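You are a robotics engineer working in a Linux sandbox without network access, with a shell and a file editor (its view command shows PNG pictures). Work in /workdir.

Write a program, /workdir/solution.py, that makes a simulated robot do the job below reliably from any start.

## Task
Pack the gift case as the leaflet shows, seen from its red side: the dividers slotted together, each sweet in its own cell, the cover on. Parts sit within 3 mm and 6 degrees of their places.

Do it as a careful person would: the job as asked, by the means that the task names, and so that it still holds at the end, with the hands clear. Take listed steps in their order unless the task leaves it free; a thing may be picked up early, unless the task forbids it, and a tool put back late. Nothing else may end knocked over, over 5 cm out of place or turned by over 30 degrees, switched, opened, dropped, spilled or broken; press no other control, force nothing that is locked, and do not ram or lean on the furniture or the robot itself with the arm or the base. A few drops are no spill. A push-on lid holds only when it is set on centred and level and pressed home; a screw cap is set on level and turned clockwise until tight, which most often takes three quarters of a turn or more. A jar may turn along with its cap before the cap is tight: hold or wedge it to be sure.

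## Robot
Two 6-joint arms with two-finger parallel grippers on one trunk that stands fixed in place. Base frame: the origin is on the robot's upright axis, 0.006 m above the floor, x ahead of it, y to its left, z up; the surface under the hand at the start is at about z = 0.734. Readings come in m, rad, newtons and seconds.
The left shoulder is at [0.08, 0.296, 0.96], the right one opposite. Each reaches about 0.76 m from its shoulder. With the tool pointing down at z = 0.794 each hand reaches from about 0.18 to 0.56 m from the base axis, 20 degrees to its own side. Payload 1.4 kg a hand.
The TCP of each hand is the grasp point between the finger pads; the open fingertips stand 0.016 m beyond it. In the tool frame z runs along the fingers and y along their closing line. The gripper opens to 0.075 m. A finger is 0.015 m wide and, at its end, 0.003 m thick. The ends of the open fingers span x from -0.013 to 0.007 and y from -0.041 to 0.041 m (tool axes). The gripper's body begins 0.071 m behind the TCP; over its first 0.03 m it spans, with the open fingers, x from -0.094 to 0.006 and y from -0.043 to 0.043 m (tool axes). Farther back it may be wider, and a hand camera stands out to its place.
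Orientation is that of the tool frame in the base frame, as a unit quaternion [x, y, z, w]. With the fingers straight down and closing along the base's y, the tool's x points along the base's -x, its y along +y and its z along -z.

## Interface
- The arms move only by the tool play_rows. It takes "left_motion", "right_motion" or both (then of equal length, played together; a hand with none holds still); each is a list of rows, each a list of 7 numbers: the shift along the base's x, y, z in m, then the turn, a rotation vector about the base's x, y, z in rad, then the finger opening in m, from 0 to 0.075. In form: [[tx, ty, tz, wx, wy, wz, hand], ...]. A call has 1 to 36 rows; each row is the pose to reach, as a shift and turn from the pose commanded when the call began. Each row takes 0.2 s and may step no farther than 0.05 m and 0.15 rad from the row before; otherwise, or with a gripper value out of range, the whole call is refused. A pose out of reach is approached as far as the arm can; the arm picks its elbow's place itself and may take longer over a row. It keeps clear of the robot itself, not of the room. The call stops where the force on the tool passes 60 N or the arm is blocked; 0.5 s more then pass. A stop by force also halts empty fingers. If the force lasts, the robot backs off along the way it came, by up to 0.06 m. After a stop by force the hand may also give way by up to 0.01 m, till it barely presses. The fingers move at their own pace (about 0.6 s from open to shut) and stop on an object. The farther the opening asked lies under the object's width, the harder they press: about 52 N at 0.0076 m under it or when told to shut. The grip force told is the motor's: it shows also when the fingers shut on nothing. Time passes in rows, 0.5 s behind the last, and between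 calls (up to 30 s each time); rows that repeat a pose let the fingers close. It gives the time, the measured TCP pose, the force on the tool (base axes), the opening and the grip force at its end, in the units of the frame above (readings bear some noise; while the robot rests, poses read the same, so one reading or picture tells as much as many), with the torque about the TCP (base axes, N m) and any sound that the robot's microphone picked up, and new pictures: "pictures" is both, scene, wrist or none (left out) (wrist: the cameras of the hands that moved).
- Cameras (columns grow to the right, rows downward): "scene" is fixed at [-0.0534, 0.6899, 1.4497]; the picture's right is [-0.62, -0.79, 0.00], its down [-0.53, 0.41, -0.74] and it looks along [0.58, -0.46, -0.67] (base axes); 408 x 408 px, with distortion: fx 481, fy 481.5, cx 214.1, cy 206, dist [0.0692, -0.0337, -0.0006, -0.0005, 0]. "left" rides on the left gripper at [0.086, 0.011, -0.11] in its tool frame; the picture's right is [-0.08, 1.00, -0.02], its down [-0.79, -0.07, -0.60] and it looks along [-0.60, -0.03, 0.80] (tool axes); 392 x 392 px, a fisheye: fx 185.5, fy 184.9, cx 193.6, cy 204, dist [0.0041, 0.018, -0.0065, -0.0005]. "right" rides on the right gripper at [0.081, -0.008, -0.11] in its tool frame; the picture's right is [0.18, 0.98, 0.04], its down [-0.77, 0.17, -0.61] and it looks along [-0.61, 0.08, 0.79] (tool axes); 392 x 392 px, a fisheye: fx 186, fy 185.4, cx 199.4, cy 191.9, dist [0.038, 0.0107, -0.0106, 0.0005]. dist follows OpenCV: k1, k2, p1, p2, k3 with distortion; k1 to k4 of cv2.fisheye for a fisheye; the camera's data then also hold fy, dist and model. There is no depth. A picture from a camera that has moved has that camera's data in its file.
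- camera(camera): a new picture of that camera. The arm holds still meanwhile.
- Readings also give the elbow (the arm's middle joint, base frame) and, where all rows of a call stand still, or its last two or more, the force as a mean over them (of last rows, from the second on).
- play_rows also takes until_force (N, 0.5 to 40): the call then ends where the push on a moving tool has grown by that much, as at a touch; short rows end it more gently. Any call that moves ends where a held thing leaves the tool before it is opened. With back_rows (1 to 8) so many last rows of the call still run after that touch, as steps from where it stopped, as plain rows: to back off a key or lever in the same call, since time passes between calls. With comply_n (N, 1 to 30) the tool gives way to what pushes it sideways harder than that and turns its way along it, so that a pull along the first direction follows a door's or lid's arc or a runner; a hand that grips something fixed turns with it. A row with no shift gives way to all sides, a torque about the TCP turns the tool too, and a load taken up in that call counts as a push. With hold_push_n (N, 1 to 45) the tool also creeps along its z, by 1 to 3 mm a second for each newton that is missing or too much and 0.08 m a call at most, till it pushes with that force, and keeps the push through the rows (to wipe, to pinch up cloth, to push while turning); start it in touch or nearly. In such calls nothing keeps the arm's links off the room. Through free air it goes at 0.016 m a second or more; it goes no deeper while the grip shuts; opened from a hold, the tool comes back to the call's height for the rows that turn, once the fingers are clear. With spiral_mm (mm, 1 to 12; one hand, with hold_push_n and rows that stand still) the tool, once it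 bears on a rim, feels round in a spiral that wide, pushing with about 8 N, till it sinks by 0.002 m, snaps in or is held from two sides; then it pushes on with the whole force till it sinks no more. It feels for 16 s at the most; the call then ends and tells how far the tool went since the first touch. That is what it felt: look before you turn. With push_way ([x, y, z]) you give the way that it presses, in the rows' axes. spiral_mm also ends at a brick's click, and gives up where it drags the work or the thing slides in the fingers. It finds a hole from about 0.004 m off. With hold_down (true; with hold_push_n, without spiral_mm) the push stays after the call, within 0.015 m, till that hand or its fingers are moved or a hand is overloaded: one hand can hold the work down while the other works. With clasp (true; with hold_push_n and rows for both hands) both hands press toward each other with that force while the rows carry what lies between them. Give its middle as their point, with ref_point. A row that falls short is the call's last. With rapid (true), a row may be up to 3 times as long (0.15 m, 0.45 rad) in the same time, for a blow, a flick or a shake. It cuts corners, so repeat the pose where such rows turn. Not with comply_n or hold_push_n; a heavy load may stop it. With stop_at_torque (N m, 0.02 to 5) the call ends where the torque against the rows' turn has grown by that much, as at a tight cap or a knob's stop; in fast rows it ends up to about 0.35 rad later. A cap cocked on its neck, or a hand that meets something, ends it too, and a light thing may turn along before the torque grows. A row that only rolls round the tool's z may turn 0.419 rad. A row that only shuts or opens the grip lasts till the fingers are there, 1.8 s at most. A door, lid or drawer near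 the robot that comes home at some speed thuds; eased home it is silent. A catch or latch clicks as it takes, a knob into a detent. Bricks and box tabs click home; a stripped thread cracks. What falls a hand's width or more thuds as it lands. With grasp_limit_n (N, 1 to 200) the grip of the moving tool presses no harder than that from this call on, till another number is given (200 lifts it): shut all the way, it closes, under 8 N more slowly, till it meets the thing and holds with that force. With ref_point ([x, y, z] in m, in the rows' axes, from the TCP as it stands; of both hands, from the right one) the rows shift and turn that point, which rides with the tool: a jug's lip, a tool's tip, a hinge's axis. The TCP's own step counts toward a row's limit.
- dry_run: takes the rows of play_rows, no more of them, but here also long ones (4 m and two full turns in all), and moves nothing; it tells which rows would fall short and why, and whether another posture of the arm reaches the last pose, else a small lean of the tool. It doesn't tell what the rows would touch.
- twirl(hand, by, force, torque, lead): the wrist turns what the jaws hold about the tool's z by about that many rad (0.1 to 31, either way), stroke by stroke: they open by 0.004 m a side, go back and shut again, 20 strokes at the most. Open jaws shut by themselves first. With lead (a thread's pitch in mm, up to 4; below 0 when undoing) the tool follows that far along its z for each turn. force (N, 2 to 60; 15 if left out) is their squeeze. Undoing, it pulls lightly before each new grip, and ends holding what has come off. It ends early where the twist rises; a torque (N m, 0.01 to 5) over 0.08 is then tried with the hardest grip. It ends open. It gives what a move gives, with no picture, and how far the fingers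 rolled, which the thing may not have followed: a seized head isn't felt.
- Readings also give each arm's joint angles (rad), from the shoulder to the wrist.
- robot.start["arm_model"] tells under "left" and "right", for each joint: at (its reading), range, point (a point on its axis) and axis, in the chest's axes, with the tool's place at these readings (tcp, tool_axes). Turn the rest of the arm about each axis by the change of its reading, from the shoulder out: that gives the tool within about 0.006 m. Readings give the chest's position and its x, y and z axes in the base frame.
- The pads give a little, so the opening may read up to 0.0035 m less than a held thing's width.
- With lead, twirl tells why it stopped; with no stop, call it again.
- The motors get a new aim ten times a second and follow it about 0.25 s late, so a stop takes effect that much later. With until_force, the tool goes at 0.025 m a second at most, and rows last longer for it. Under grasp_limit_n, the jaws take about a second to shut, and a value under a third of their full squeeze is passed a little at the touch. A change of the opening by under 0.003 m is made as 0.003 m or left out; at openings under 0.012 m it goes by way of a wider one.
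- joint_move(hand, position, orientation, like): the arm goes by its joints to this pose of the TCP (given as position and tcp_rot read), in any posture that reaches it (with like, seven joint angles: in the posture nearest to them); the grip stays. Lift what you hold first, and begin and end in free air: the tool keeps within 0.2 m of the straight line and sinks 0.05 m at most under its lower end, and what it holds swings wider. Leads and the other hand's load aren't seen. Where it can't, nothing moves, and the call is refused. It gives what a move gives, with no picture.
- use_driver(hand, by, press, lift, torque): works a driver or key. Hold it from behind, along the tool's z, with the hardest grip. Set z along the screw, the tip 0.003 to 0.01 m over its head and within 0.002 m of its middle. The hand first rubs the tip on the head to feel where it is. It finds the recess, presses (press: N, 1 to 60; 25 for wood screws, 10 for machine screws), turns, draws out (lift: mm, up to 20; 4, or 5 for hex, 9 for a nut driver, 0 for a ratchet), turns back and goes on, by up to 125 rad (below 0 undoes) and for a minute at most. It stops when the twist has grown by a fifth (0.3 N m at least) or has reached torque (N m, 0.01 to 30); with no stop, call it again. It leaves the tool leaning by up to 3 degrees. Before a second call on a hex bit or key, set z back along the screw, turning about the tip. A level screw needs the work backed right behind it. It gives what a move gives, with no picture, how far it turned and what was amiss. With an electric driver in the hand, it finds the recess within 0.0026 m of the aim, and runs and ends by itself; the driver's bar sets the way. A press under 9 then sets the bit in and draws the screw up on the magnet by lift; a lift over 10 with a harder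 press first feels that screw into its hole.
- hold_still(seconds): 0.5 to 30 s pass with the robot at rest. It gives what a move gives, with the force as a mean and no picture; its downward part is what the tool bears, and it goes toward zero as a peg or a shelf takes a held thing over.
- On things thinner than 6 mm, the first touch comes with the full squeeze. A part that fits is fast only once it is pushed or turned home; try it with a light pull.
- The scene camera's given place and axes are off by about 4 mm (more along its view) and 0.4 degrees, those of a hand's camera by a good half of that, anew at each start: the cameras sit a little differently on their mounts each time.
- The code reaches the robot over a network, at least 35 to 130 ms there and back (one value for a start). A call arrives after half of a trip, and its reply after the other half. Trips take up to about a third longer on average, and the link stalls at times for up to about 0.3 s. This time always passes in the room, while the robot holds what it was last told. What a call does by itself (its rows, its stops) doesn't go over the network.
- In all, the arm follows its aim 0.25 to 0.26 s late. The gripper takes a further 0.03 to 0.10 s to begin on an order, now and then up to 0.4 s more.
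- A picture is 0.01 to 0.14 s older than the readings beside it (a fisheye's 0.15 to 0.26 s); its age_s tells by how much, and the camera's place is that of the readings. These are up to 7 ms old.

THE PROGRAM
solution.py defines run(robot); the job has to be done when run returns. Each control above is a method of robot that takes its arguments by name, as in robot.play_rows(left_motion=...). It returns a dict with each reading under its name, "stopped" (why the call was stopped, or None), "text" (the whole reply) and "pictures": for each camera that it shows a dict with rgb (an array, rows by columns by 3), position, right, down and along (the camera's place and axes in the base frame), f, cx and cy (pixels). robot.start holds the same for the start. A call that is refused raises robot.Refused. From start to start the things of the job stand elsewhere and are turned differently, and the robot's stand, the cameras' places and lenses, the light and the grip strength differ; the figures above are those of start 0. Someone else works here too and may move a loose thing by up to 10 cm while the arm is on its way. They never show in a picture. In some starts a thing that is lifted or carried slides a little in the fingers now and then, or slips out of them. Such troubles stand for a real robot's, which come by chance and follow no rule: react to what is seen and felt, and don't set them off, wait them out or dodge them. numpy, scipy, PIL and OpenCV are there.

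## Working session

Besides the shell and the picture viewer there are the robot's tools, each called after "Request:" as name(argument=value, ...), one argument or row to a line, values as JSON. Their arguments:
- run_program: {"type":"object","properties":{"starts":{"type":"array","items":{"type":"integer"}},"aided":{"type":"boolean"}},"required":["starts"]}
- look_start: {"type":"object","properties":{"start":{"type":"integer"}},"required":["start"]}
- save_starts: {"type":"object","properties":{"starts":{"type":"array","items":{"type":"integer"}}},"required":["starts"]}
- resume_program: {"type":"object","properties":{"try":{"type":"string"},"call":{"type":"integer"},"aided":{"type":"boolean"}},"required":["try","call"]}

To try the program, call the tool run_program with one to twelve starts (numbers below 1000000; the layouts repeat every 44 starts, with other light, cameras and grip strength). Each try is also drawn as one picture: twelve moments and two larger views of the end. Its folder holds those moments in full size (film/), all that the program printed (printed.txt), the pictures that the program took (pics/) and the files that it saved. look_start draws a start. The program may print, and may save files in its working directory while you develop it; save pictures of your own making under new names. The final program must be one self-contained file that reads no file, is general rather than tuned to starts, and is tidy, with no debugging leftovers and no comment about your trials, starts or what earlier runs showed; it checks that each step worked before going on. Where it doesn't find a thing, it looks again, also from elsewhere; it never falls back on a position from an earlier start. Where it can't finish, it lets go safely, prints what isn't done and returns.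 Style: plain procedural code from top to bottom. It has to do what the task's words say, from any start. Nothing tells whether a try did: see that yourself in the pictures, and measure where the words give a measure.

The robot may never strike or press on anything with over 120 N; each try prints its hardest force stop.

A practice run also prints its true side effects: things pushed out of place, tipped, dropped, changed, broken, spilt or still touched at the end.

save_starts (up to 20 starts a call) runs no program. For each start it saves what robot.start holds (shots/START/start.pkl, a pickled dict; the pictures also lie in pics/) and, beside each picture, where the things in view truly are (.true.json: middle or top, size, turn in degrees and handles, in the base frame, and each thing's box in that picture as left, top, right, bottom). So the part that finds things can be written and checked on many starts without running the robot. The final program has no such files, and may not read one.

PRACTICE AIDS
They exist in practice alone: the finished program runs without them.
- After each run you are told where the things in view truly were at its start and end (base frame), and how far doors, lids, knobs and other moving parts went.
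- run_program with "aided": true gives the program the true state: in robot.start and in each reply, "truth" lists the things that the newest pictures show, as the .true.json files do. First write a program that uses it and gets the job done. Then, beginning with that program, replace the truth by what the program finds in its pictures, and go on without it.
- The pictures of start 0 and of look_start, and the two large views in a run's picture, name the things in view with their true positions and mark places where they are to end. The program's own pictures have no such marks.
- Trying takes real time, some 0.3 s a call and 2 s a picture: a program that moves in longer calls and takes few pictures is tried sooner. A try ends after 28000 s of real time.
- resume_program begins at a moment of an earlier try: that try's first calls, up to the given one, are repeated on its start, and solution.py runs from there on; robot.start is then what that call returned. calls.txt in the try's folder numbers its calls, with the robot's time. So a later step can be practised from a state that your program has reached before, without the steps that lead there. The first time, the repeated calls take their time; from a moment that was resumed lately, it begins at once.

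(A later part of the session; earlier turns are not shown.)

```bash
cd /workdir && cat src/50_motion* src/60_search*
```

```text
# ---------------------------------------------------------------- moving and looking

class Trouble(Exception):
    """A step could not be done."""


def rows_of(arm, poses, openings):
    aim = arm["aim"]
    turns = turn_vector(poses[:, :3, :3] @ aim[:3, :3].T)
    return np.c_[poses[:, :3, 3] - aim[:3, 3], turns, np.clip(openings, 0, 0.075)].tolist()


def play(job, hand, path, opening=None, **options):
    """Moves a hand through these joint readings, one row each. Tells whether it got to the end."""
    arm, links = job[hand], job[hand]["links"]
    low = np.maximum(links["low"], [-9, -9, links["crank"] + 0.1, -9, -9, -9])
    poses = tool_at(links, np.clip(np.r_[path, path[-1:]], low + 0.003, links["high"] - 0.003))
    openings = np.broadcast_to(arm["opening"] if opening is None else opening, len(path))
    openings = np.r_[openings, openings[-1]]
    for part in np.array_split(np.arange(len(poses)), (len(poses) + 35) // 36):
        reply = job["robot"].play_rows(**{hand + "_motion": rows_of(arm, poses[part], openings[part])}, **options)
        note_readings(job, reply)
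        DEBUG(job, hand, reply, poses[part[-1]])
        arm["aim"], arm["opening"] = poses[part[-1]], openings[part[-1]]
        if reply["stopped"] or "out of reach" in reply["text"]:
            arm["aim"], arm["synced"] = read_pose(reply, hand), False
            return False
    return True


def aimed_joints(job, hand):
    return joints_for(job[hand]["links"], job[hand]["aim"])[0]


def aimed_pose(job, hand):
    return tool_pose(job, hand, aimed_joints(job, hand))


def between(A, B, step):
    """Poses along the straight way from A to B, at most a step apart."""
    way, spun = B[:3, 3] - A[:3, 3], turn_vector(B[:3, :3] @ A[:3, :3].T)
    count = int(max(np.linalg.norm(way), 0.3 * np.linalg.norm(spun)) / step) + 1
    share = np.arange(1, count + 1)[:, None] / count
    return pose(turn(share * spun) @ A[:3, :3], A[:3, 3] + share * way)


def glide(job, hand, targets, step=0.012, **options):
    """Moves the tool along straight lines through the target poses."""
    corners = [aimed_pose(job, hand), *targets]
    poses = np.concatenate([between(A, B, step) for A, B in zip(corners, corners[1:])])
    return play(job, hand, joints_at(job, hand, poses)[0], **options)


def rise(job, hand, height, **options):
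    return glide(job, hand, [shift(z=height) @ tool_pose(job, hand)], **options)


def grip(job, hand, opening, rows=4, **options):
    """Opens or shuts the fingers with the arm at rest, and gives the width that they reach."""
    play(job, hand, np.tile(aimed_joints(job, hand), (rows, 1)), opening, **options)
    return job[hand]["width"]


def travel(job, hand, target, **options):
    """Swings the arm by its joints, through free air, without sinking on the way."""
    arm = job[hand]
    if not arm["synced"]:
        here = tool_at(arm["links"], arm["joints"])
        try:
            note_readings(job, job["robot"].joint_move(
                hand=hand, position=here[:3, 3].tolist(), orientation=Rotation.from_matrix(here[:3, :3]).as_quat().tolist(),
                like=np.insert(arm["joints"], 2, 0).tolist()))
            arm["aim"], arm["synced"] = here, True
        except job["robot"].Refused:
            pass
    first, last = aimed_joints(job, hand), joints_at(job, hand, target)[0]
    sketch = tool_at(arm["links"], np.linspace(first, last, 11))
    count = int(15 * np.linalg.norm(to_six(inverse(sketch[:-1]) @ sketch[1:]) / np.repeat([0.042, 0.13], 3), axis=1).max()) + 2
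    share = np.arange(1, count + 1) / count
    share = share ** 2 * (3 - 2 * share)
    path = first + share[:, None] * (last - first)
    poses = tool_at(arm["links"], path)
    poses[:, 2, 3] = np.maximum(poses[:, 2, 3], np.interp(share, [0, 1], sketch[[0, -1], 2, 3]))
    raised, room = joints_for(arm["links"], poses)
    return play(job, hand, np.where(room[:, None] > 0, raised, path), **options)


def steer(job, hand, target, within, tries=5):
    """Works the soft joints toward a pose until the tool is within so much of it, sideways, upward and in its turn."""
    for attempt in range(tries + 1):
        tool = tool_pose(job, hand)
        off = target[:3, 3] - tool[:3, 3]
        errors = np.hypot(*off[:2]), abs(off[2]), np.linalg.norm(to_six(inverse(tool) @ target)[3:])
        if np.all(np.less(errors, within)):
            return True
        wanted = joints_at(job, hand, target)[0]
        lead = np.clip(aimed_joints(job, hand) - wanted + 0.8 * (wanted - job[hand]["joints"]), -0.035, 0.035)
        if attempt == tries or not play(job, hand, (wanted + lead)[None]):
            return False


def look(job, hand):
    """A new picture from a hand's camera."""
    arm = job[hand]
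    view = prepare(job["robot"].camera(camera=hand)["pictures"][hand], arm["mount"], arm["width"])
    view.update(hand=hand, joints=arm["joints"])
    DEBUG(job, view)
    return view


def park(job, hand):
    side = 1 if hand == "left" else -1
    spot = shift(0.25, 0.45 * side, 1.0) @ pointing(0.5 * side)
    if np.linalg.norm((tool_pose(job, hand) - spot)[:3, 3]) > 0.03:
        travel(job, hand, spot)


def make_way(job, hand):
    job["working"] = hand
    park(job, "left" if hand == "right" else "right")


def viewpoint(job, hand, point, distance, swing, least_slant):
    """The tool pose within reach from which the camera looks most steeply at a point, clear of the fingers."""
    way = point - job[hand]["links"]["root"]
    slant, turned = (a.ravel() for a in np.meshgrid(np.arange(least_slant, 57, 4) * DEG, swing * np.array([1, 0.5, 0])))
    yaw = np.arctan2(way[1], way[0]) + turned
    eye = point + distance * np.c_[-np.sin(slant) * np.cos(yaw), -np.sin(slant) * np.sin(yaw), np.cos(slant)]
    tools = shift(*eye.T) @ pointing(yaw, slant - 12 * DEG) @ shift(*-job[hand]["mount"][:3, 3])
    room = joints_at(job, hand, tools)[1]
    if room.max() < 0.004 and distance < 0.5:
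        return viewpoint(job, hand, point, distance + 0.04, swing, least_slant)
    return tools[np.argmin(slant - np.abs(turned) - 1000 * np.minimum(room, 0.004))]


def past_load(job, view):
    """The view without the pixels that the thing in the hand takes up."""
    arm, hidden = job[view["hand"]], np.zeros(view["free"].shape, np.uint8)
    for corners in arm["load"]:
        paint(hidden, view, carry(inverse(arm["mount"]), corners))
    return dict(view, free=view["free"] * (1 - cv2.dilate(hidden, np.ones((5, 5), np.uint8))))


def fit_held(job, view, model, held, stiffness):
    """Fits a thing in the fingers; gives its pose in tool axes and the share of its edges that were found."""
    mount, size = job[view["hand"]]["mount"], mm(job) / MM
    expected = inverse(mount) @ held
    expected[:3, 3] /= size
    fit = fit_pose(view, model, expected, stiffness)
    DEBUG(job, view, fit, expected, "held")
    return mount @ pose(fit["pose"][:3, :3], fit["pose"][:3, 3] * size), fit["share"]


def fit_seen(job, view, model, expected, stiffness):
    """Fits a loose thing; gives its pose in the base frame and the share of its edges that were found."""
    tool = tool_pose(job, view["hand"], view["joints"])
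    seen, share = fit_held(job, view, model, inverse(tool) @ expected, stiffness)
    return tool @ seen, share


# ---------------------------------------------------------------- finding things by their colours

def resemblance(looks, look, spread):
    return 1 / (1 + ((((looks - look) / spread) ** 2).sum(-1) / 4) ** 3)


def likeness(looks, trait):
    """Near 1 where the looks have this trait, or are those of this material, and near 0 elsewhere."""
    warm = np.clip((looks[..., 0] - looks[..., 1] - 0.2) / 0.25, 0, 1)
    if trait in ("warm", "plain"):
        return warm if trait == "warm" else 1 - warm
    if trait == "red":
        return np.clip((looks[..., 0] + 0.3 * np.minimum(looks[..., 1], 0) - 0.25) / 0.3, 0, 1)
    if trait == "yellow":
        return np.clip(-looks[..., 1] / 0.3, -0.3, 1)
    return resemblance(looks, MATERIALS[trait, 0], MATERIALS[trait, 2])


def pattern_of(thing, x, y):
    """How a thing looks from above (mm): a height, and the areas where a trait counts for or against it."""
    r, square = np.hypot(x, y), np.maximum(abs(x), abs(y))
    if thing == "case":
        return 18, [("warm", 0.8, abs(square - 88) < 6), ("warm", -0.5, square < 65), ("warm", -0.5, abs(square - 115) < 6),
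                    ("red", 0.4, (abs(x + 92) < 9) & (abs(y) < 60))]
    if thing == "rack":
        out = np.maximum(abs(x) - RACK_SIZE[0] / 2, abs(y) - RACK_SIZE[1] / 2)
        return 12, [("warm", 0.5, out < 0), ("plain", -0.5, out < -15), ("plain", 0.5, abs(out - 14) < 8)]
    if thing == "cover":
        return COVER_TOP, [(SEAL, 1, r < 9), ("warm", -1, abs(r - 24) < 5), ("warm", -2, abs(r - 50) < 15)]
    if thing == "band":
        return COVER_PLATE - 1, [("yellow", 3, abs(square - 92) < 4), ("yellow", -3, abs(abs(square - 92) - 7) < 3)]
    if thing == JAM:
        return 25, [("red", 0.6, r < 7), (BISCUIT, 0.5, abs(r - 13.5) < 2), ("red", -2, abs(r - 17) < 4)]
    inner = 11 if thing == RUM else 13.5
    return 25 if thing == PUNCH else 20, [(thing, 1, r < inner), (thing, -1.5, abs(r - inner - 10) < 3)]


def search(job, views, thing, centre=(0.48, 0), reach=(0.36, 0.66), most=1, floor=0.0):
    """The likeliest places of a thing within reach of a point, as rows of score, x, y and heading."""
    pixel, half, yaws = {"case": (4, 43, range(-180, 180, 5)), "rack": (4, 37, range(-90, 90, 4)),
                         "band": (2, 72, range(-45, 45, 2))}.get(thing, (2, 33, [0]))
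    u, v = np.mgrid[-half:half + 1, -half:half + 1] * pixel
    height, areas = pattern_of(thing, u, v)
    counts = (np.ones(2) * reach / mm(job) / pixel).astype(int) + half
    x, y = np.mgrid[-counts[0]:counts[0] + 1, -counts[1]:counts[1] + 1] * pixel * mm(job) + np.reshape(centre[:2], (2, 1, 1))
    points = np.stack([x, y, np.full(x.shape, job["state"][SLOT["table"]] + floor + height * mm(job))], -1)
    maps, total = {trait: 0 for trait, _, _ in areas}, 1e-12
    for view in views:
        eye = eye_pose(job, view)
        uv, steep = project(view, carry(inverse(eye), points)), unit(eye[:3, 3] - points)[..., 2]
        weight, looks = sample(view["free"], uv) * (steep > 0.3) * steep ** 12, sample(view["looks"], uv)
        maps, total = {trait: maps[trait] + weight * likeness(looks, trait) for trait in maps}, total + weight
    scores = []
    for yaw in np.radians(yaws):
        areas = pattern_of(thing, u * np.cos(yaw) + v * np.sin(yaw), v * np.cos(yaw) - u * np.sin(yaw))[1]
        scores.append(sum(cv2.filter2D(maps[trait] / total, -1, worth * area / area.sum()) for trait, worth, area in areas))
    score, places = np.full(x.shape, -1.0), []
    score[half:-half, half:-half] = np.max(scores, 0)[half:-half, half:-half]
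    score[np.min([np.linalg.norm((points - job[hand]["links"]["root"])[..., :2], axis=2) for hand in HANDS], 0) > 0.78] = -1
    for _ in range(most):
        i, j = np.unravel_index(score.argmax(), score.shape)
        places.append([score[i, j], x[i, j], y[i, j], yaws[np.argmax([s[i, j] for s in scores])] * DEG])
        score[np.hypot(x - x[i, j], y - y[i, j]) < 0.0005 * pixel * half] = -1
    return np.array(places)


# Looks of the packing card's symbols against their background: of the least red part and of the reddest part.
SYMBOLS = {BEEHIVE: [[0.25, -0.58, -0.55], [0.32, -0.62, -0.68]], PUNCH: [[0.36, 0.22, -0.1], [0.46, 0.29, -0.25]],
           JAM: [[0.08, 0.04, 0.05], [0.95, 0.1, -0.85]], RUM: [[0.16, -0.12, -1.45], [0.26, -0.12, -1.55]],
           MARZIPAN: [[-0.25, -0.47, -0.33], [-0.21, -0.45, -0.36]]}


def read_grid(view, middle, axes):
    """How well each kind suits each cell, for grids over this strip with these level and upward axes."""
    cells = (np.arange(-1, 2) + 1j * (np.arange(3)[:, None] + 0.72))[..., None] / 3
    spots = cells + np.r_[(0.12 + 0.12j) * 1j ** np.arange(4), 0.0175 * np.sqrt(np.arange(1, 26)) * np.exp(2.4j * np.arange(25))]
    points = middle + np.einsum("rcsk,nkj->nrcsj", np.stack([spots.real, spots.imag], -1), axes)
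    uv = project(view, points @ camera_pose(view)[:3, :3])
    around, inside = np.split(sample(view["looks"], uv), [4], 3)
    paper = np.median(around, (1, 2, 3), keepdims=True)
    inside = np.take_along_axis(inside - paper, np.argsort(inside[..., :1], 3), 3)
    parts = np.stack([inside[..., 1:9, :].mean(3), inside[..., -5:, :].mean(3)], 3).clip([-0.35, -0.85, -1.7], [1, 0.33, 1])
    fits = [resemblance(parts, looks, [0.08, 0.25, 0.2] + np.abs(looks) * [0.25, 0.25, 0.15]) for looks in SYMBOLS.values()]
    return np.prod(fits, -1) * resemblance(around, paper, [0.1, 0.25, 0.25]).mean(-1) * sample(view["free"], uv).mean(-1) ** 2


def read_card(view):
    """The kinds on the packing card, by rows from its red side and from left to right; None if they can't be told.

    Each long red patch is tried as the level strip at the foot of the grid, with the card leaning back by any angle.
    """
    count, labels = cv2.connectedComponents(((likeness(view["looks"], "red") > 0.6) * view["free"]).astype(np.uint8))
    random, best, order = np.random.default_rng(0), 0.4, None
    for label in range(1, count):
        sights = rays(view, np.argwhere(labels == label)[:, ::-1]) @ camera_pose(view)[:3, :3].T
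        if len(sights) < 60 or sights[:, 2].max() > -0.1:
            continue
        strip = sights / -sights[:, 2:]
        along = np.linalg.svd(strip - strip.mean(0), full_matrices=False)[2][0]
        along *= np.sign(np.cross(along, strip.mean(0))[2])
        ends = np.percentile((strip - strip.mean(0)) @ along, [0.5, 99.5])
        guesses = np.c_[-np.linspace(0, 1.5, 16)[:, None] * along, np.full((16, 2), 0.97)]
        for spread in (0.08, 0.04, 0.02):
            guesses = random.normal(random.choice(guesses, 500), spread * np.array([1, 1, 1, 0.5, 0.5]))
            tilts = turn(guesses[:, :3])
            axes = np.stack([tilts @ along, tilts[..., 2]], 1) * (ends[1] - ends[0]) * guesses[:, 3:, None]
            fits = read_grid(view, strip.mean(0) + ends.mean() * along, axes)
            ranks = np.argsort(-fits.max(0).sum((1, 2)))
            guesses, fits = guesses[ranks[:5]], fits[:, ranks[0]]
        sureness = np.diff(np.sort(fits, 0), axis=0)[-1].min()
        if sureness > best and len(np.unique(fits.argmax(0))) == len(SYMBOLS):
            best, order = sureness, np.array(list(SYMBOLS))[fits.argmax(0)]
    DEBUG(None, "card", best, None if order is None else order.ravel())
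    return order
```

```bash
cd /workdir && cat src/65_survey* src/70_dividers*
```

```text
# ---------------------------------------------------------------- getting to know the scene

# Poses high over the table, from which the cameras take in all that the arms can reach: hand, x, y, yaw and pitch.
LOOKOUTS = [("left", 0.42, 0.3, 0, 0), ("left", 0.45, 0.33, 0, 28), ("right", 0.44, -0.03, 10, 18),
            ("right", 0.42, -0.3, 0, 0), ("right", 0.45, -0.33, 0, 28), ("left", 0.44, 0.05, -10, 18)]


def look_round(job, turned=0.0):
    views = []
    for hand in HANDS:
        park(job, hand)
    for hand, x, y, yaw, pitch in LOOKOUTS:
        travel(job, hand, shift(x, y, 1.0) @ pointing(yaw * DEG + turned, pitch * DEG), opening=0.075)
        views.append(look(job, hand))
    return views


def look_at(job, hand, point, distance, swing=0.0, slant=16):
    make_way(job, hand)
    travel(job, hand, viewpoint(job, hand, point, distance, swing, slant))
    return look(job, hand)


def calibrate_mount(job, hand, views):
    """Finds where the camera truly sits from the fingertips, which alone stay sharp in the mean of its pictures."""
    own, mount = [view for view in views if view["hand"] == hand], job[hand]["mount"]
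    mean = prepare(dict(own[0], rgb=np.mean([view["rgb"] for view in own], 0)))
    fingers = make_model(fingertip_solids(job[hand]["width"] / MM), 1.5, ANYTHING)
    fit = fit_pose(mean, fingers, inverse(mount), leeway(2.5 * MM, 0.15 * DEG, mount[:3, 3]))
    DEBUG(job, "mount", fit["share"], SIX(fit["pose"] @ mount))
    if fit["share"] > 0.4:
        job[hand]["mount"] = inverse(fit["pose"])


def rack_model(job):
    standing = [placed(divider_solids(material), slot_pose(slot)) for slot, material in job["racked"].items()]
    return make_model(sum(standing, rack_solids()))


def case_model(job):
    solids = case_solids() + job["packed"]
    for sweet in job["sweets"]:
        place = carry(inverse(thing_pose(job, "case")), sweet["point"]) / mm(job)
        if abs(place[:2]).max() < CASE_OUTER:
            solids.append((lathe([(19, 0), (19, 26)], 8) + place, OTHER))
    return make_model(solids)


def find(job, views, thing, model, **where):
    """Searches the views for the case or the rack, and tells whether its model fits at one of the likeliest places."""
    for score, x, y, yaw in search(job, views, thing, most=2, **where):
        DEBUG(job, "find", thing, score, x, y, yaw)
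        if score > 0.45:
            suppose(job, thing, [x, y, 0, yaw], [0.012, 0.012, 0, 4 * DEG])
            if any(locate(job, view, thing, model, 0.45) for view in by_steepness(job, views, thing_pose(job, thing)[:3, 3])[:2]):
                return True
    return False


def steepness(job, view, point):
    """The sine of the angle at which a view looks down on a point, or 0 if the point is hidden there."""
    eye = eye_pose(job, view)
    uv = project(view, carry(inverse(eye), point + lathe([(0, 20), (12, 20)], 4) * MM))
    return sample(view["free"], uv).min() * unit(eye[:3, 3] - point)[2]


def by_steepness(job, views, point):
    return sorted(views, key=lambda view: -steepness(job, view, point))


def read_order(job):
    """Looks out over the table, this way and that, until the packing card can be read."""
    for hand, side in (("right", 1), ("left", -1)):
        make_way(job, hand)
        for y, yaw, pitch in ((-0.03, 5, 58), (-0.15, -10, 55), (0.05, 25, 55), (-0.25, 0, 45), (-0.3, -30, 55)):
            travel(job, hand, shift(0.5, side * y, 1.0) @ pointing(side * yaw * DEG, pitch * DEG))
            order = read_card(look(job, hand))
            if order is not None:
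                return order
    raise Trouble("the packing card can't be read")


def note_sweets(job, views, **where):
    """Matches the sweets that show in these views with those on record; any that is missing is marked as lost."""
    for kind in SYMBOLS:
        sweets = [sweet for sweet in job["sweets"] if sweet["kind"] == kind]
        places = search(job, views, kind, most=len(sweets) + 1, **where)
        merits = np.zeros((len(sweets), len(places) + len(sweets)))
        for merit, sweet in zip(merits, sweets):
            moved = np.linalg.norm(places[:, 1:3] - sweet["point"][:2], axis=1)
            inside = not where or abs(sweet["point"] - where["centre"])[:2].max() < where["reach"] - 0.01
            sweet["lost"] |= inside and max(steepness(job, view, sweet["point"]) for view in views) > 0.6
            merit[:] = 0.25 if sweet["lost"] else 0.3
            merit[:len(places)] = places[:, 0] - (moved > 0.015) * (0.15 + 0.2 * moved if sweet["lost"] else 9)
        for sweet, k in zip(sweets, linear_sum_assignment(-merits)[1]):
            if k < len(places) and sweet["lost"]:
                DEBUG(job, "sweet", kind, places[k, 0], (places[k, 1:3] - sweet["point"][:2]) / MM)
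                sweet["point"][:2], sweet["lost"] = places[k, 1:3], False


def survey(job):
    """Finds all the parts and the packing order, and learns the errors of both arms from views of the case."""
    job.update(packed=[], sweets=[], racked={})
    views = look_round(job)
    for hand in HANDS:
        calibrate_mount(job, hand, views)
    for turned in (0.4, -0.4, None):
        if any(find(job, [view], "case", case_model(job)) for view in views[::-1]):
            break
        if turned is None:
            raise Trouble("the case is not to be found")
        views = look_round(job, turned)
    for hand in HANDS:
        for distance, swing in ((0.27, 0), (0.19, 1), (0.19, -1)):
            locate(job, look_at(job, hand, thing_pose(job, "case")[:3, 3], distance, swing), "case", case_model(job))
    job["order"] = read_order(job)
    table = job["state"][SLOT["table"]]
    tray = np.median([search(job, views, kind)[0, 1:3] for kind in SYMBOLS], 0)
    job["sweets"] = [{"kind": kind, "point": np.r_[tray, table + TRAY_FLOOR * mm(job)], "lost": True, "cell": None}
                     for kind in job["order"].ravel()]
    note_sweets(job, views)
    _, x, y, yaw = search(job, views, "rack")[0]
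    suppose(job, "rack", [x, y, 0, yaw], [0.012, 0.012, 0, 4 * DEG])
    job["cover"] = np.r_[search(job, views, "cover")[0, 1:3], table]


# ---------------------------------------------------------------- dividers

FINGERTIP = 16 * MM
JOINT_STIFFNESS = np.array([80, 80, 80, 10, 10, 10])
DIVIDER_SEATS = [(GREEN, shift(CELL / 2, 0, CASE_FLOOR) @ spin("z", np.pi / 2)),
                 (GREEN, shift(-CELL / 2, 0, CASE_FLOOR) @ spin("z", np.pi / 2)),
                 (GOLD, shift(0, CELL / 2, CASE_FLOOR)), (GOLD, shift(0, -CELL / 2, CASE_FLOOR))]


def plan_divider(job, source, seat):
    """Chooses hand and grip so that both places are within reach with as little lean of the divider as can be."""
    pitch, offset, side, lean = np.meshgrid(np.arange(-20, 36, 5) * DEG, np.array([-54, 0, 54]) * mm(job),
                                            [0, np.pi], np.arange(-24, 25) * DEG, indexing="ij")
    hold = shift(offset, 0, DIVIDER_HEIGHT * mm(job) - 9 * MM) @ pointing(0, pitch) @ shift(z=-FINGERTIP)
    plans = []
    for hand in HANDS:
        costs = []
        for place, weight in ((source, 1.5), (seat, 1.0)):
            tools = place @ spin("z", side) @ spin("x", lean) @ hold
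            room = np.min([joints_at(job, hand, shift(z=z) @ tools)[1] for z in (-0.005, 0.04)], 0)
            cost = weight * np.abs(lean) / DEG + 150 * np.maximum(0.02 - room, 0) + 1000 * (room < 0.005)
            costs.append(cost.reshape(*cost.shape[:2], -1))
        total = costs[0].min(2) + costs[1].min(2) + (np.abs(pitch - 5 * DEG) / (20 * DEG) + 40 * np.abs(offset))[..., 0, 0]
        best = np.unravel_index(total.argmin(), total.shape)
        ways = [(side[best].flat[cost[best].argmin()], lean[best].flat[cost[best].argmin()]) for cost in costs]
        plans.append((total[best], hand, hold[best][0, 0], ways))
    cost, hand, hold, ways = min(plans, key=lambda plan: plan[0])
    DEBUG(job, "plan", hand, cost, SIX(hold), np.degrees(ways).ravel())
    if cost >= 1000:
        raise Trouble("a divider or its place is out of reach")
    return hand, hold, ways


def divider_leeway(along, across, up, roll, tilt, yaw):
    return np.diag(1 / np.r_[np.array([along, across, up]) * MM, np.array([roll, tilt, yaw]) * DEG] ** 2)


def in_jaws(held):
    """The nearest pose of a divider that lies flat between the fingers."""
    across = np.array([0, np.sign(held[1, 1]), 0])
    along = unit(held[:3, 0] * [1, 0, 1])
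    return pose(np.c_[along, across, np.cross(along, across)], held[:3, 3] * [1, 0, 1])


def take_divider(job, hand, thing, scene, source, lean, hold):
    """Grips the divider that stands at source in the rack or case and lifts it; gives its pose in tool axes."""
    def grasp(height):
        return shift(z=height) @ on(job, thing, source) @ spin("x", lean) @ hold

    travel(job, hand, grasp(0.06), opening=0.02)
    if not locate(job, look(job, hand), thing, scene):
        return None
    glide(job, hand, [grasp(0.02)])
    if not locate(job, look(job, hand), thing, scene):
        return None
    glide(job, hand, [grasp(0)], 0.005)
    steer(job, hand, grasp(0), (1.5 * MM, 1 * MM, 0.8 * DEG))
    width = grip(job, hand, 0, grasp_limit_n=200)
    view = look(job, hand)
    locate(job, view, thing, scene)
    held = in_jaws(inverse(tool_pose(job, hand)) @ on(job, thing, source))
    if not 1 * MM < width < 4.5 * MM:
        grip(job, hand, 0.02)
        held = None
    glide(job, hand, [grasp(0.012)], 0.002)
    glide(job, hand, [grasp(0.06)])
    return held


def watch_divider(job, hand, material, model, held):
    """Looks at the divider in the hand and at the case under it; gives its pose in tool axes, or None if it is gone."""
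    if job[hand]["width"] < 1 * MM:
        return None
    view = look(job, hand)
    seen, share = fit_held(job, view, model, in_jaws(held), divider_leeway(2, 0.4, 0.6, 0.4, 0.4, 0.4))
    held = seen if share > 0.3 else held
    job[hand]["load"] = [carry(held, corners * mm(job)) for corners, _ in divider_solids(material)]
    locate(job, past_load(job, view), "case", case_model(job))
    return held


def fitting(job, hand, material, held, seat, lean):
    """What the steps of an insertion have in common. Its x axis points to the end of the divider that goes in first."""
    pivot = shift(z=DIVIDER_HEIGHT / 2 * mm(job) * (material == GOLD))
    fits = [{"hand": hand, "half": DIVIDER_LENGTH[material] / 2 * mm(job), "lean": pivot @ spin("x", way * lean) @ inverse(pivot),
             "seat": on(job, "case", seat) @ spin("z", angle), "held": held @ spin("z", angle)}
            for way, angle in ((1, 0), (-1, np.pi))]
    rooms = [joints_at(job, hand, tool_for(fit, np.array([0, 0, 0, 15, 27]) * MM))[1] for fit in fits]
    outward = [fit["seat"][:3, 0] @ unit(fit["seat"][:3, 3] - job[hand]["links"]["root"]) for fit in fits]
    return fits[np.argmax(np.minimum(rooms, 0.008) + 0.1 * MM * np.array(outward))]


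def tool_for(fit, offsets):
    """The tool pose for five offsets of a divider from its seat: along it, sideways at both ends, upward at both ends."""
    along, y1, y2, z1, z2 = np.moveaxis(offsets, -1, 0)
    tilts = spin("z", (y1 - y2) / 2 / fit["half"]) @ spin("y", (z2 - z1) / 2 / fit["half"]) @ fit["lean"]
    return fit["seat"] @ shift(along, (y1 + y2) / 2, (z1 + z2) / 2) @ tilts @ inverse(fit["held"])


def offsets_of(job, fit, joints=None):
    T = inverse(fit["seat"]) @ tool_pose(job, fit["hand"], joints) @ fit["held"]
    ends = T[..., :3, 3:] + T[..., :3, :1] * [fit["half"], -fit["half"]]
    return np.concatenate([T[..., :1, 3], ends[..., 1, :], ends[..., 2, :]], -1)


def work_in(job, fit, offsets, forces=(0, 0, 0, 0, 0), sway=(0, 0, 0, 0, 0)):
    """Aims at five offsets (mm), adds forces (N) along them and sways to and fro (mm); gives the offsets reached."""
    hand = fit["hand"]
    slopes = (offsets_of(job, fit, job[hand]["joints"] + 1e-5 * np.eye(6)) - offsets_of(job, fit)) / 1e-5
    swing = np.outer(np.interp(np.arange(25 if np.any(sway) else 1), [0, 6, 18, 24], [0, 1, -1, 0]), sway)
    path = joints_at(job, hand, tool_for(fit, (offsets + swing) * MM))[0] + (forces + swing / 3) @ slopes.T / JOINT_STIFFNESS
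    play(job, hand, np.r_[np.linspace(aimed_joints(job, hand), path[0], 7)[1:-1], path])
    DEBUG(job, "now", np.array(offsets), np.array(sway), offsets_of(job, fit) / MM)
    return offsets_of(job, fit) / MM


def enter_grooves(job, fit):
    """Slides the leading end along the wall into its groove, then the other end over the rim into its own."""
    rim, dip = (CASE_TOP - CASE_FLOOR) * mm(job) / MM, np.clip(0.7 / (abs(fit["lean"][2, 1]) + 0.01), 3, 6)
    work_in(job, fit, [-5, 0, 0, rim + 3, rim + 15])
    steer(job, fit["hand"], tool_for(fit, np.array([-5, 0, 0, rim - dip, rim + 6]) * MM), (1.5 * MM, 1 * MM, 0.6 * DEG), 4)
    DEBUG(job, "now", offsets_of(job, fit) / MM)
    for wide in (2, 3, 4):
        work_in(job, fit, [0, 0, 0, rim - dip, rim + 5], [2, 0, 0, 0, 0], [0, wide, wide / 3, 0, 0])
        now = work_in(job, fit, [0.5, 0, 0, rim - dip, rim - 3], [1, 0, 0, 0, -1.5], [0, 0, wide, 0, 0])
        if now[3:].max() < rim - 2.5:
            return True
    return False


def enter_notches(job, fit):
    """Slides the tilted divider lengthwise until it straddles the two below it, then sideways into their notches."""
    top = DIVIDER_HEIGHT * mm(job) / MM
    work_in(job, fit, [-3, 0, 0, top + 4, top + 14])
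    steer(job, fit["hand"], tool_for(fit, np.array([-3, 0, 0, top - 3, top + 7]) * MM), (1.5 * MM, 1.5 * MM, 0.6 * DEG), 3)
    DEBUG(job, "now", offsets_of(job, fit) / MM)
    for wide in (2, 3, 4, 5):
        now = work_in(job, fit, [0, 0, 0, top - 8, top], [0.5, 0, 0, -1.2, -0.6], [wide, 0, 0, 0, 0])
        if now[3:].mean() < top - 4.5:
            break
    else:
        return False
    for sway in ((2.5, 2.5), (5, 3), (3, 5), (6, 6)):
        now = work_in(job, fit, [0, 0, 0, top / 2 - 5, top / 2 - 1], [0.5, 0, 0, -1, -1], [0, *sway, 0, 0])
        if now[3:].mean() < top / 2 - 4.5:
            return True
    return False


def push_home(job, fit):
    now = offsets_of(job, fit) / MM
    for step in range(5):
        level = max(now[3:].mean() - 7, 0)
        now = work_in(job, fit, [0, 0, 0, level, level], [0, 0, 0, -1, -1], np.array([0.5, 1, 1, 0, 0]) * (step > 1))
        if now[3:].max() < 2:
            return True
    return False


def let_go(job, hand, opening, height=0.06):
    grip(job, hand, opening)
    job[hand]["load"] = []
    glide(job, hand, [shift(z=height) @ tool_pose(job, hand)], 0.008)


def spot_rack(job, hand):
    """Finds the rack afresh and reads which divider stands in each slot. Tells whether it was about where it should be."""
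    expected = thing_pose(job, "rack")[:3, 3]
    view = look_at(job, hand, expected, 0.22, 0, 24)
    job["racked"] = dict.fromkeys(range(len(RACK_SLOTS)), OTHER)
    if not find(job, [view], "rack", rack_model(job), centre=expected, reach=0.13):
        find(job, look_round(job), "rack", rack_model(job))
        return False
    shares = {(slot, material): fit_seen(job, view, make_model(divider_solids(material), 4, ANYTHING),
                                         on(job, "rack", slot_pose(slot)), divider_leeway(3, 1, 0.5, 3, 0.2, 0.3))[1]
              for slot in job["racked"] for material in (GREEN, GOLD)}
    DEBUG(job, "slots", np.reshape(list(shares.values()), (-1, 2)).T.ravel())
    job["racked"] = {slot: material for slot, material in sorted(shares, key=shares.get) if shares[slot, material] > 0.45}
    return np.linalg.norm(thing_pose(job, "rack")[:3, 3] - expected) < 0.04


def inspect_divider(job, hand, material, seat):
    """Looks into the case from the side; gives the pose there (mm) of the divider at or near a seat, or None."""
    middle = thing_pose(job, "case")[:3, 3]
    way = carry(inverse(on(job, "case", seat)), job[hand]["links"]["root"])
    swing = np.clip(wrap(np.pi / 2 - np.arctan2(way[1], way[0]), np.pi), -0.8, 0.8)
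    view = look_at(job, hand, middle, 0.19, swing, 36)
    locate(job, view, "case", case_model(job))
    round_it = [(corners, ANYTHING) for corners, _ in placed(case_solids() + job["packed"], inverse(seat))]
    model = make_model(divider_solids(material) + round_it, 2, ANYTHING)
    seen, share = fit_seen(job, view, model, on(job, "case", seat), divider_leeway(0.7, 0.5, 6, 3, 3, 0.3))
    seen = inverse(thing_pose(job, "case")) @ seen
    seen[:3, 3] /= mm(job)
    DEBUG(job, "inspect", share, to_six(inverse(seat) @ seen) * [1, 1, 1, 57, 57, 57], REL(["divider"]))
    return seen if share > 0.35 else None


def insert_divider(job, hand, material, held, seat, lean):
    """Carries a divider to the case and works it in. One that had to be held leaning drops home when it is let go."""
    model = make_model(divider_solids(material), 2, ANYTHING)
    travel(job, hand, on(job, "case", seat) @ shift(z=0.06) @ spin("x", lean) @ inverse(held))
    for attempt in range(10):
        glide(job, hand, [on(job, "case", seat) @ shift(z=0.036) @ spin("x", lean) @ inverse(held)], 0.003)
        held = watch_divider(job, hand, material, model, held)
        if held is None:
            break
        DEBUG(job, "try")
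        fit = fitting(job, hand, material, held, seat, lean)
        entered = enter_grooves(job, fit) if material == GREEN else enter_notches(job, fit)
        entered = entered and (abs(lean) > 3 * DEG or push_home(job, fit))
        DEBUG(job, "result", entered, REL(["divider"]))
        if entered:
            work_in(job, fit, offsets_of(job, fit) / MM)
            break
    let_go(job, hand, 0.014)


def pack_divider(job, material, seat):
    standing = None
    for attempt in range(8):
        if standing is None:
            hand = plan_divider(job, on(job, "rack", slot_pose(1)), on(job, "case", seat))[0]
            if not spot_rack(job, hand):
                continue
            slots = [slot for slot in job["racked"] if job["racked"][slot] == material]
            if not slots:
                continue
            slot = min(slots, key=lambda slot: on(job, "rack", slot_pose(slot))[0, 3])
            thing, source, scene = "rack", slot_pose(slot), rack_model(job)
        else:
            thing, source, scene = "case", standing, case_model(job)
        hand, hold, ((side, lean), (seat_side, seat_lean)) = plan_divider(job, on(job, thing, source), on(job, "case", seat))
        make_way(job, hand)
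        held = take_divider(job, hand, thing, scene, source @ spin("z", side), lean, hold)
        if held is not None:
            insert_divider(job, hand, material, held, seat @ spin("z", seat_side), seat_lean)
            standing = inspect_divider(job, hand, material, seat)
            if standing is not None and carry(inverse(seat) @ standing, [[-80, 0, 0], [80, 0, 0]])[:, 2].max() < 3:
                job["packed"] += placed(divider_solids(material), seat)
                return
    raise Trouble("a divider could not be found, taken or slotted in")
```

```bash
cd /workdir && cat src/80_sweets* src/85_cover* src/90_run* x.py dbg.py
```

```text
# ---------------------------------------------------------------- sweets

SOFT_GRIP = 3.5


def cell_point(job, cell):
    row, column = cell
    return on(job, "case", shift((row - 1) * CELL, (1 - column) * CELL, CASE_FLOOR))[:3, 3]


def in_case(job, point):
    return abs(carry(inverse(thing_pose(job, "case")), point)[:2]).max() < CASE_OUTER * mm(job)


def sweet_hold(job, kind, pitch):
    """The tool's pose from the foot of a sweet. The beehive tapers, so it is taken right at its base."""
    return shift(z=(9 if kind == BEEHIVE else 12) * mm(job)) @ pointing(0, pitch) @ shift(z=4 * MM - FINGERTIP)


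def clearance(job, sweet, tools, opening):
    """How far the fingers keep from the cells' walls and from the other sweets."""
    outline = [[x, side * (opening / 2 / MM + thick), 16 - up] for up, thick in ((0, 3), (8, 4), (16, 5), (24, 6.5), (32, 8), (48, 15))
               for x in (6, -up / 2, -6 - 0.9 * up) for side in (1, -1)]
    points = np.array(outline) * MM @ np.swapaxes(tools[..., :3, :3], -1, -2) + tools[..., None, :3, 3]
    X = carry(inverse(thing_pose(job, "case")), points) / mm(job)
    square = abs(X[..., :2]).max(-1)
    aside = np.where(square < 1.5 * CELL, (CELL - DIVIDER_THICKNESS) / 2 - abs(wrap(X[..., :2], CELL)).max(-1), square - CASE_OUTER)
    gaps = [np.maximum(aside, X[..., 2] - CASE_TOP)]
    for other in job["sweets"]:
        if other is not sweet:
            X = (points - other["point"]) / mm(job)
            gaps.append(np.maximum(np.hypot(X[..., 0], X[..., 1]) - SWEET_RADIUS, X[..., 2] - SWEET_HEIGHT))
    return np.min(gaps, (0, -1)) * mm(job)


def sweet_opening(job, point):
    return (41 if in_case(job, point) else 48) * mm(job)


def plan_sweet(job, sweet, source, goal, hands=HANDS):
    """The best way to carry a sweet upright between two points: its cost, the hand, its pitch and its yaw at both ends."""
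    pitch, yaw = np.meshgrid(np.arange(0, 49, 4) * DEG, np.arange(-120, 121, 7.5) * DEG + place_of(job, "case")[3], indexing="ij")
    plans = []
    for hand in hands:
        costs = []
        for point in (source, goal):
            tools = shift(*point) @ spin("z", yaw) @ sweet_hold(job, sweet["kind"], pitch)
            joints, room = joints_at(job, hand, tools)
            room = np.minimum(room, joints_at(job, hand, shift(z=0.05) @ tools)[1])
            tight = np.maximum(4 - clearance(job, sweet, tools, sweet_opening(job, point)) / MM, 0)
            twist = abs(joints[..., 4] - np.pi / 2) + 0.3 * abs(joints[..., 5])
            costs.append(0.15 * tight ** 2 + twist + 150 * np.maximum(0.03 - room, 0) + 1000 * (room < 0.006))
        total = costs[0].min(1) + costs[1].min(1) + ((pitch[:, 0] / DEG - 12) / 15) ** 2 + 2 * (hand != job["working"])
        best = total.argmin()
        plans.append((total[best], hand, pitch[best, 0], *(yaw[best, cost[best].argmin()] for cost in costs)))
    return min(plans)


def next_move(job, sweet, cell, hands=HANDS):
    """Where to carry a sweet next, and how: to its cell, or to an empty one from where the other hand can take it on."""
    source, goal = sweet["point"], cell_point(job, cell)
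    plan = plan_sweet(job, sweet, source, goal, hands)
    moves = [(plan[0], goal, plan)]
    if plan[0] > 25:
        for between_cell in np.ndindex(3, 3):
            stop = cell_point(job, between_cell)
            if min(np.linalg.norm(other["point"] - stop) for other in job["sweets"]) > 0.03:
                plan = plan_sweet(job, sweet, source, stop, hands)
                cost = plan[0] + plan_sweet(job, sweet, stop, goal)[0] + 10 * (job["order"][between_cell] == sweet["kind"])
                moves.append((cost, stop, plan))
    return min(moves, key=lambda move: move[0])


def spot_sweet(job, hand, sweet, model):
    """Looks down on a sweet and makes it the item. Tells whether it was found about where it should be."""
    expected = sweet["point"].copy()
    for distance, swing in ((0.18, 0), (0.2, 0.7), (0.28, -0.7)):
        view = look_at(job, hand, expected + [0, 0, 0.015], distance, swing)
        inside = in_case(job, expected)
        if inside:
            locate(job, view, "case", case_model(job))
        sweet["lost"] = True
        note_sweets(job, [view], centre=expected, reach=0.16)
        if sweet["lost"]:
            continue
        if np.linalg.norm(sweet["point"] - expected) > 0.025:
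            return False
        floor = (CASE_FLOOR if inside else TRAY_FLOOR) * mm(job)
        suppose(job, "item", [*sweet["point"][:2], floor, 0], [3 * MM, 3 * MM, 0 if inside else 1 * MM, 0])
        if locate(job, view, "item", model):
            sweet["point"] = thing_pose(job, "item")[:3, 3]
            return True
    if sweet["lost"]:
        note_sweets(job, look_round(job))
    return False


def take_sweet(job, hand, sweet, model, yaw, pitch):
    """Grips the item softly and lifts it; gives its pose in tool axes, or None."""
    def grasp(height):
        return shift(z=height) @ thing_pose(job, "item") @ spin("z", yaw) @ sweet_hold(job, sweet["kind"], pitch)

    opening, held = sweet_opening(job, sweet["point"]), None
    travel(job, hand, grasp(0.06), opening=opening)
    glide(job, hand, [grasp(0.034)])
    if not locate(job, look(job, hand), "item", model):
        return None
    steer(job, hand, grasp(0.03), (1.5 * MM, 4 * MM, 1 * DEG), 2)
    glide(job, hand, [grasp(0.002)], 0.004)
    if locate(job, look(job, hand), "item", model, 0.3):
        steer(job, hand, grasp(0), (1.2 * MM, 1 * MM, 1 * DEG))
        if grip(job, hand, 0, 8, grasp_limit_n=SOFT_GRIP) > 27 * mm(job):
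            held = inverse(tool_pose(job, hand)) @ thing_pose(job, "item") @ spin("z", yaw)
            held[1, 3] = 0
        else:
            grip(job, hand, opening)
    glide(job, hand, [grasp(0.03)], 0.004) and glide(job, hand, [grasp(0.05)])
    return held


def watch_sweet(job, hand, model, held):
    """Looks at the sweet in the hand and at the case under it; gives its pose in tool axes, or None if it is gone."""
    if job[hand]["width"] < 10 * MM:
        return None
    view = look(job, hand)
    seen, share = fit_held(job, view, model, held, leeway(np.array([1, 0.3, 1.5]) * MM, np.array([0.2, 0.2, 0.01]) * DEG))
    held = seen if share > 0.35 else held
    job[hand]["load"] = [carry(held, lathe([(SWEET_RADIUS, 0), (SWEET_RADIUS, SWEET_HEIGHT)], 8) * mm(job))]
    locate(job, past_load(job, view), "case", case_model(job))
    return held


def put_sweet(job, hand, sweet, model, held, goal, yaw):
    """Carries the sweet to a point in the case and sets it down there."""
    spot = inverse(thing_pose(job, "case")) @ shift(*goal) @ spin("z", yaw)

    def over(height):
        return shift(z=height) @ thing_pose(job, "case") @ spot @ inverse(held)

    travel(job, hand, over(0.05))
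    for height, within in ((0.036, 3), (0.024, 1.5), (0.001, 0.8)):
        sweet["point"][:2] = (tool_pose(job, hand) @ held)[:2, 3]
        held = watch_sweet(job, hand, model, held) if height < 0.03 or job[hand]["width"] < 10 * MM else held
        if held is None:
            break
        glide(job, hand, [over(height)], 0.004)
        steer(job, hand, over(height), (within * MM, 2 * within * MM, 1.5 * DEG), 6)
        DEBUG(job, "now", SIX(inverse(over(0) @ held) @ tool_pose(job, hand) @ held))
    let_go(job, hand, max(job[hand]["width"], 35 * mm(job)) + 5 * MM)


def pack_sweet(job, cell):
    kind = job["order"][cell]
    model = make_model(sweet_solids(kind), 3, ANYTHING)
    choice = [sweet for sweet in job["sweets"] if sweet["cell"] == cell]
    choice = choice or [sweet for sweet in job["sweets"] if sweet["kind"] == kind and sweet["cell"] is None]
    sweet = min(choice, key=lambda sweet: next_move(job, sweet, cell)[0] + 500 * sweet["lost"])
    sweet["cell"], tolerance = cell, 1.6 * MM
    for attempt in range(12):
        hand = next_move(job, sweet, cell)[2][1]
        if not spot_sweet(job, hand, sweet, model):
            continue
        off = np.linalg.norm((sweet["point"] - cell_point(job, cell))[:2])
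        DEBUG(job, "result", cell, kind, (carry(inverse(thing_pose(job, "case")), sweet["point"]) / mm(job)).round(1), off / MM, NEAR(sweet["point"]))
        if off < tolerance:
            return
        tolerance += 0.25 * MM * (off < 4 * MM and tolerance < 2.5 * MM)
        cost, goal, (_, _, pitch, yaw, goal_yaw) = next_move(job, sweet, cell, [hand])
        DEBUG(job, "plan", hand, cost, np.degrees([pitch, yaw, goal_yaw]), goal - cell_point(job, cell))
        held = take_sweet(job, hand, sweet, model, yaw, pitch) if cost < 1000 else None
        if held is not None:
            put_sweet(job, hand, sweet, model, held, goal, goal_yaw)
    raise Trouble("a sweet could not be found, reached or set in its cell")


# ---------------------------------------------------------------- the cover

def cover_hold(job, pitch):
    return shift(z=(COVER_TOP - 5) * mm(job)) @ pointing(0, pitch) @ shift(z=8 * MM - FINGERTIP)


def plan_cover(job, source, hands=HANDS):
    """The best way to carry the cover by its knob: its cost, the hand, the tool's pose on the cover, and its seat."""
    pitch, yaw, quarter = np.meshgrid(np.arange(10, 57, 2) * DEG, np.arange(0, 360, 5) * DEG, np.arange(4) * np.pi / 2, indexing="ij")
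    hold, seat = spin("z", yaw) @ cover_hold(job, pitch), shift(z=CASE_STEP) @ spin("z", quarter)
    plans = []
    for hand in hands:
        cost = ((pitch / DEG - 22) / 15) ** 2
        for tools in (source @ hold, on(job, "case", seat) @ hold):
            joints, room = joints_at(job, hand, tools)
            room = np.minimum(room, joints_at(job, hand, shift(z=0.05) @ tools)[1])
            twist = abs(joints[..., 4] - np.pi / 2) + 0.3 * abs(joints[..., 5])
            cost = cost + twist + 200 * np.maximum(0.03 - room, 0) + 1000 * (room < 0.004)
        best = np.unravel_index(cost.argmin(), cost.shape)
        plans.append((cost[best], hand, hold[best], seat[best]))
    return min(plans, key=lambda plan: plan[0])


def spot_cover(job, hand, model):
    """Looks at the cover from two sides and makes it the item. Tells whether it was found about where it should be."""
    inside = in_case(job, job["cover"])
    floor = CASE_STEP * mm(job) * inside
    view = look_at(job, hand, job["cover"] + [0, 0, floor + 0.03], 0.2, 0.7)
    if inside:
        locate(job, view, "case", case_model(job))
    score, x, y, _ = search(job, [view], "cover", job["cover"], 0.14, floor=floor)[0]
    DEBUG(job, "cover", score, x, y)
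    if score < 0.4:
        job["cover"][:2] = search(job, look_round(job), "cover")[0, 1:3]
        return False
    moved, job["cover"][:2] = np.linalg.norm(job["cover"][:2] - [x, y]), (x, y)
    if moved > 0.03:
        return False
    _, x, y, yaw = search(job, [view], "band", job["cover"], 0.012, floor=floor)[0]
    suppose(job, "item", [x, y, floor, yaw], [5 * MM, 5 * MM, 5 * MM * inside, 2 * DEG])
    return locate(job, view, "item", model) and locate(job, look_at(job, hand, job["cover"] + [0, 0, floor + 0.03], 0.19, -0.7), "item", model)


def take_cover(job, hand, model, hold):
    """Grips the cover by its knob and lifts it; gives its pose in tool axes, or None."""
    def grasp(height):
        return shift(z=height) @ thing_pose(job, "item") @ hold

    travel(job, hand, grasp(0.06), opening=0.045)
    for height in (0.025, 0.002):
        glide(job, hand, [grasp(height)], 0.005)
        if not locate(job, look(job, hand), "item", model, 0.3):
            rise(job, hand, 0.05)
            return None
    steer(job, hand, grasp(0), (1.2 * MM, 1.2 * MM, 0.8 * DEG))
    if not 20 * mm(job) < grip(job, hand, 0, 8, grasp_limit_n=30) < 30 * mm(job):
        let_go(job, hand, 0.045)
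        return None
    held = inverse(tool_pose(job, hand)) @ thing_pose(job, "item")
    glide(job, hand, [grasp(0.06 - place_of(job, "item")[2])], 0.005)
    return held


def watch_cover(job, hand, model, held):
    """Looks at the cover in the hand and at the case through it; gives its pose in tool axes, or None if it is gone."""
    if job[hand]["width"] < 8 * MM:
        return None
    view = look(job, hand)
    seen, share = fit_held(job, view, model, held, leeway(1.2 * MM, 1 * DEG, [0, 0, COVER_TOP * MM]))
    locate(job, view, "case", case_model(job))
    return seen if share > 0.4 else held


def seat_cover(job, hand, held, seat):
    """Lowers the cover onto the rim, rocks it until it slips over, and presses it home."""
    fit = {"hand": hand, "half": CASE_OUTER * mm(job), "lean": np.eye(4), "seat": on(job, "case", seat), "held": held}
    rim = (CASE_TOP - CASE_STEP) * mm(job) / MM
    work_in(job, fit, [0, 0, 0, rim + 4, rim + 4])
    steer(job, hand, tool_for(fit, np.array([0, 0, 0, rim + 3, rim + 3]) * MM), (0.8 * MM, 2 * MM, 0.5 * DEG))
    work_in(job, fit, [0, 0, 0, 2, 2])
    for sway in ((0, 0, 0), (3, 0, 0), (0, 3, 3), (0, 3, -3), (4, 4, 4), (4, -4, -4), (0, 5, -5)):
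        if work_in(job, fit, [0, 0, 0, 0, 0], [0, 0, 0, -1, -1], [*sway, 0, 0])[3:].mean() < 2:
            break
    return work_in(job, fit, [0, 0, 0, 0, 0], [0, 0, 0, -5, -5])[3:].mean() < 2, work_in(job, fit, [0, 0, 0, 0, 0])


def put_cover(job):
    model = make_model(cover_solids(), 4, ANYTHING)
    for attempt in range(6):
        hand = plan_cover(job, shift(*job["cover"]))[1]
        if not spot_cover(job, hand, model):
            continue
        cost, _, hold, seat = plan_cover(job, thing_pose(job, "item"), [hand])
        DEBUG(job, "plan", hand, cost, SIX(hold))
        held = take_cover(job, hand, model, hold) if cost < 1000 else None
        if held is None:
            continue
        held = watch_cover(job, hand, model, held)
        travel(job, hand, shift(z=0.04) @ on(job, "case", seat) @ inverse(held))
        for again in range(3):
            glide(job, hand, [shift(z=0.022) @ on(job, "case", seat) @ inverse(held)], 0.004)
            held = watch_cover(job, hand, model, held)
            DEBUG(job, "try", SIX(hold @ held))
            ok = seat_cover(job, hand, held, seat)[0]
            DEBUG(job, "result", ok, REL(["cover"]))
            if ok:
                break
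        let_go(job, hand, 0.045)
        spot_cover(job, hand, model)
        DEBUG(job, "result", SIX(inverse(thing_pose(job, "case")) @ thing_pose(job, "item")), REL(["cover"]))
        look_at(job, hand, thing_pose(job, "case")[:3, 3], 0.2, 0.7, 52)
        look_at(job, hand, thing_pose(job, "case")[:3, 3], 0.22, -0.7, 36)
        look_at(job, hand, thing_pose(job, "case")[:3, 3], 0.2, 0)
        return
    raise Trouble("the cover could not be found, reached or seated")


# ---------------------------------------------------------------- the job

def pack_row(job, row):
    """Fills a row, beginning at the end away from the loose sweets."""
    tray = np.mean([sweet["point"] for sweet in job["sweets"]], 0)
    for column in sorted(range(3), key=lambda column: -np.linalg.norm(cell_point(job, (row, column)) - tray)):
        pack_sweet(job, (row, column))


def run(robot):
    job = begin(robot)
    steps = [("finding the parts", survey, ())]
    steps += [(f"{'green' if material == GREEN else 'gold'} divider", pack_divider, (material, seat)) for material, seat in DIVIDER_SEATS]
    steps += [(f"{name} row of sweets", pack_row, (row,)) for row, name in ((2, "back"), (1, "middle"), (0, "front"))]
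    steps += [("cover", put_cover, ())]
    for done, (_, step, arguments) in enumerate(steps):
        DEBUG(job, "STEP", _)
        try:
            step(job, *arguments)
        except (Trouble, robot.Refused) as trouble:
            print(f"Stopped: {trouble}. Not done: {', '.join(name for name, _, _ in steps[done:])}.")
            break
    for hand in HANDS:
        park(job, hand)
    DEBUG(job, "END", REL([""]))
def TRUE(n,k=0): return DSTATE['truth'][n][k]
def INCASE(t):
    c=TRUE('gift case'); W=shift(*c['centre'][:2],c['foot_top_z'][0])@spin('z',(c['yaw']+90)*DEG); return carry(inverse(W),t['centre'])/(c['size'][0]/184)
def REL(names):
    if 'gift case' not in DSTATE['truth']: return []
    return [(t['name'][:5],INCASE(t).round().astype(int).tolist(),t['tilt']) for n in DSTATE['truth'] for t in DSTATE['truth'][n] if any(x in n for x in names) and abs(INCASE(t)).max()<100]
def NEAR(p):
    if 'gift case' not in DSTATE['truth']: return ''
    t=min([t for n in DSTATE['truth'] for t in DSTATE['truth'][n] if n[:3] in ('bee','pun','jam','rum','mar')],key=lambda t:np.linalg.norm(t['centre']-p)); return (t['name'][:5],INCASE(t).round(1).tolist(),t['tilt'])
import pickle, copy, sys, time
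np.set_printoptions(precision=2, suppress=True, linewidth=220)
DLOG = []; DMOV = []; DTXT = []; DSTATE = {"call": 0, "truth": {}, "t0": time.process_time()}
def SIX(T): return (to_six(T) * [1000, 1000, 1000, 57.3, 57.3, 57.3]).round(2)
def SAY(*a): DTXT.append(f'[{DSTATE["call"]}] ' + " ".join(f"{x:.4g}" if isinstance(x, float) else str(x) for x in a))
def DEBUG(job, *a):
    who = sys._getframe(1).f_code.co_name
    if who == "play":
        h, r, aim = a; f = sys._getframe(2); names = []
        while f and len(names) < 2: names.append(f.f_code.co_name); f = f.f_back
        DMOV.append((h, job[h]["joints"], joints_for(job[h]["links"], aim)[0], r[h + "_ft_force"], r[h + "_ft_torque"]))
        SAY("  mv", h[0], "<".join(names), (tool_pose(job, h)[:3, 3] * 1000).round(1), "lag", ((read_pose(r, h) - aim)[:3, 3] * 1000).round(1), ((job[h]["joints"] - joints_for(job[h]["links"], aim)[0]) * 1000).round().astype(int), "F", r[h + "_ft_force"], "w", r[h + "_grip_width"], r[h + "_gripper_force"], r["stopped"] or "", *[l for l in r["text"].split("\n") if not l.startswith(("left", "right", "chest", "clock", "truth"))])
    elif who == "look":
        v = a[0]
        DLOG.append(dict(call=DSTATE["call"], who=sys._getframe(2).f_code.co_name, view={k: x for k, x in v.items() if k not in ("image", "looks", "free", "rgb")}, job=copy.deepcopy({k: x for k, x in job.items() if k not in ("robot", "views")}), truth=DSTATE.get("last"), fits=[]))
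    elif len(a) == 4 and isinstance(a[1], dict) and "share" in a[1]:
        v, f, T0, thing = a
        SAY("  fit", thing, round(float(f["share"]), 2), len(f.get("near", [])), SIX(inverse(T0) @ f["pose"]))
        if "edges" in f and DLOG: DLOG[-1]["fits"].append((thing, project(v, carry(f["pose"], f["edges"]["points"])).astype(np.float32), f["near"] > 0.2, f["pose"], T0))
    else: SAY(*a)
class Spy:
    def __init__(s, r): s.r = r; s.start = r.start; s.Refused = r.Refused; s.note(r.start)
    def note(s, r):
        if r.get("truth"):
            DSTATE["last"] = r["truth"]
            for n in {t["name"] for t in r["truth"]}: DSTATE["truth"][n] = [t for t in r["truth"] if t["name"] == n]
    def __getattr__(s, n):
        def f(**k):
            DSTATE["call"] += 1; r = getattr(s.r, n)(**k); s.note(r); return r
        return f
_run = run
def run(robot):
    try: _run(Spy(robot))
    finally:
        SAY("cpu", time.process_time() - DSTATE["t0"])
        open("dbg.txt", "w").write("\n".join(DTXT) + "\n"); pickle.dump(DLOG, open("log.pkl", "wb")); pickle.dump(DMOV, open("mov.pkl", "wb"))
```

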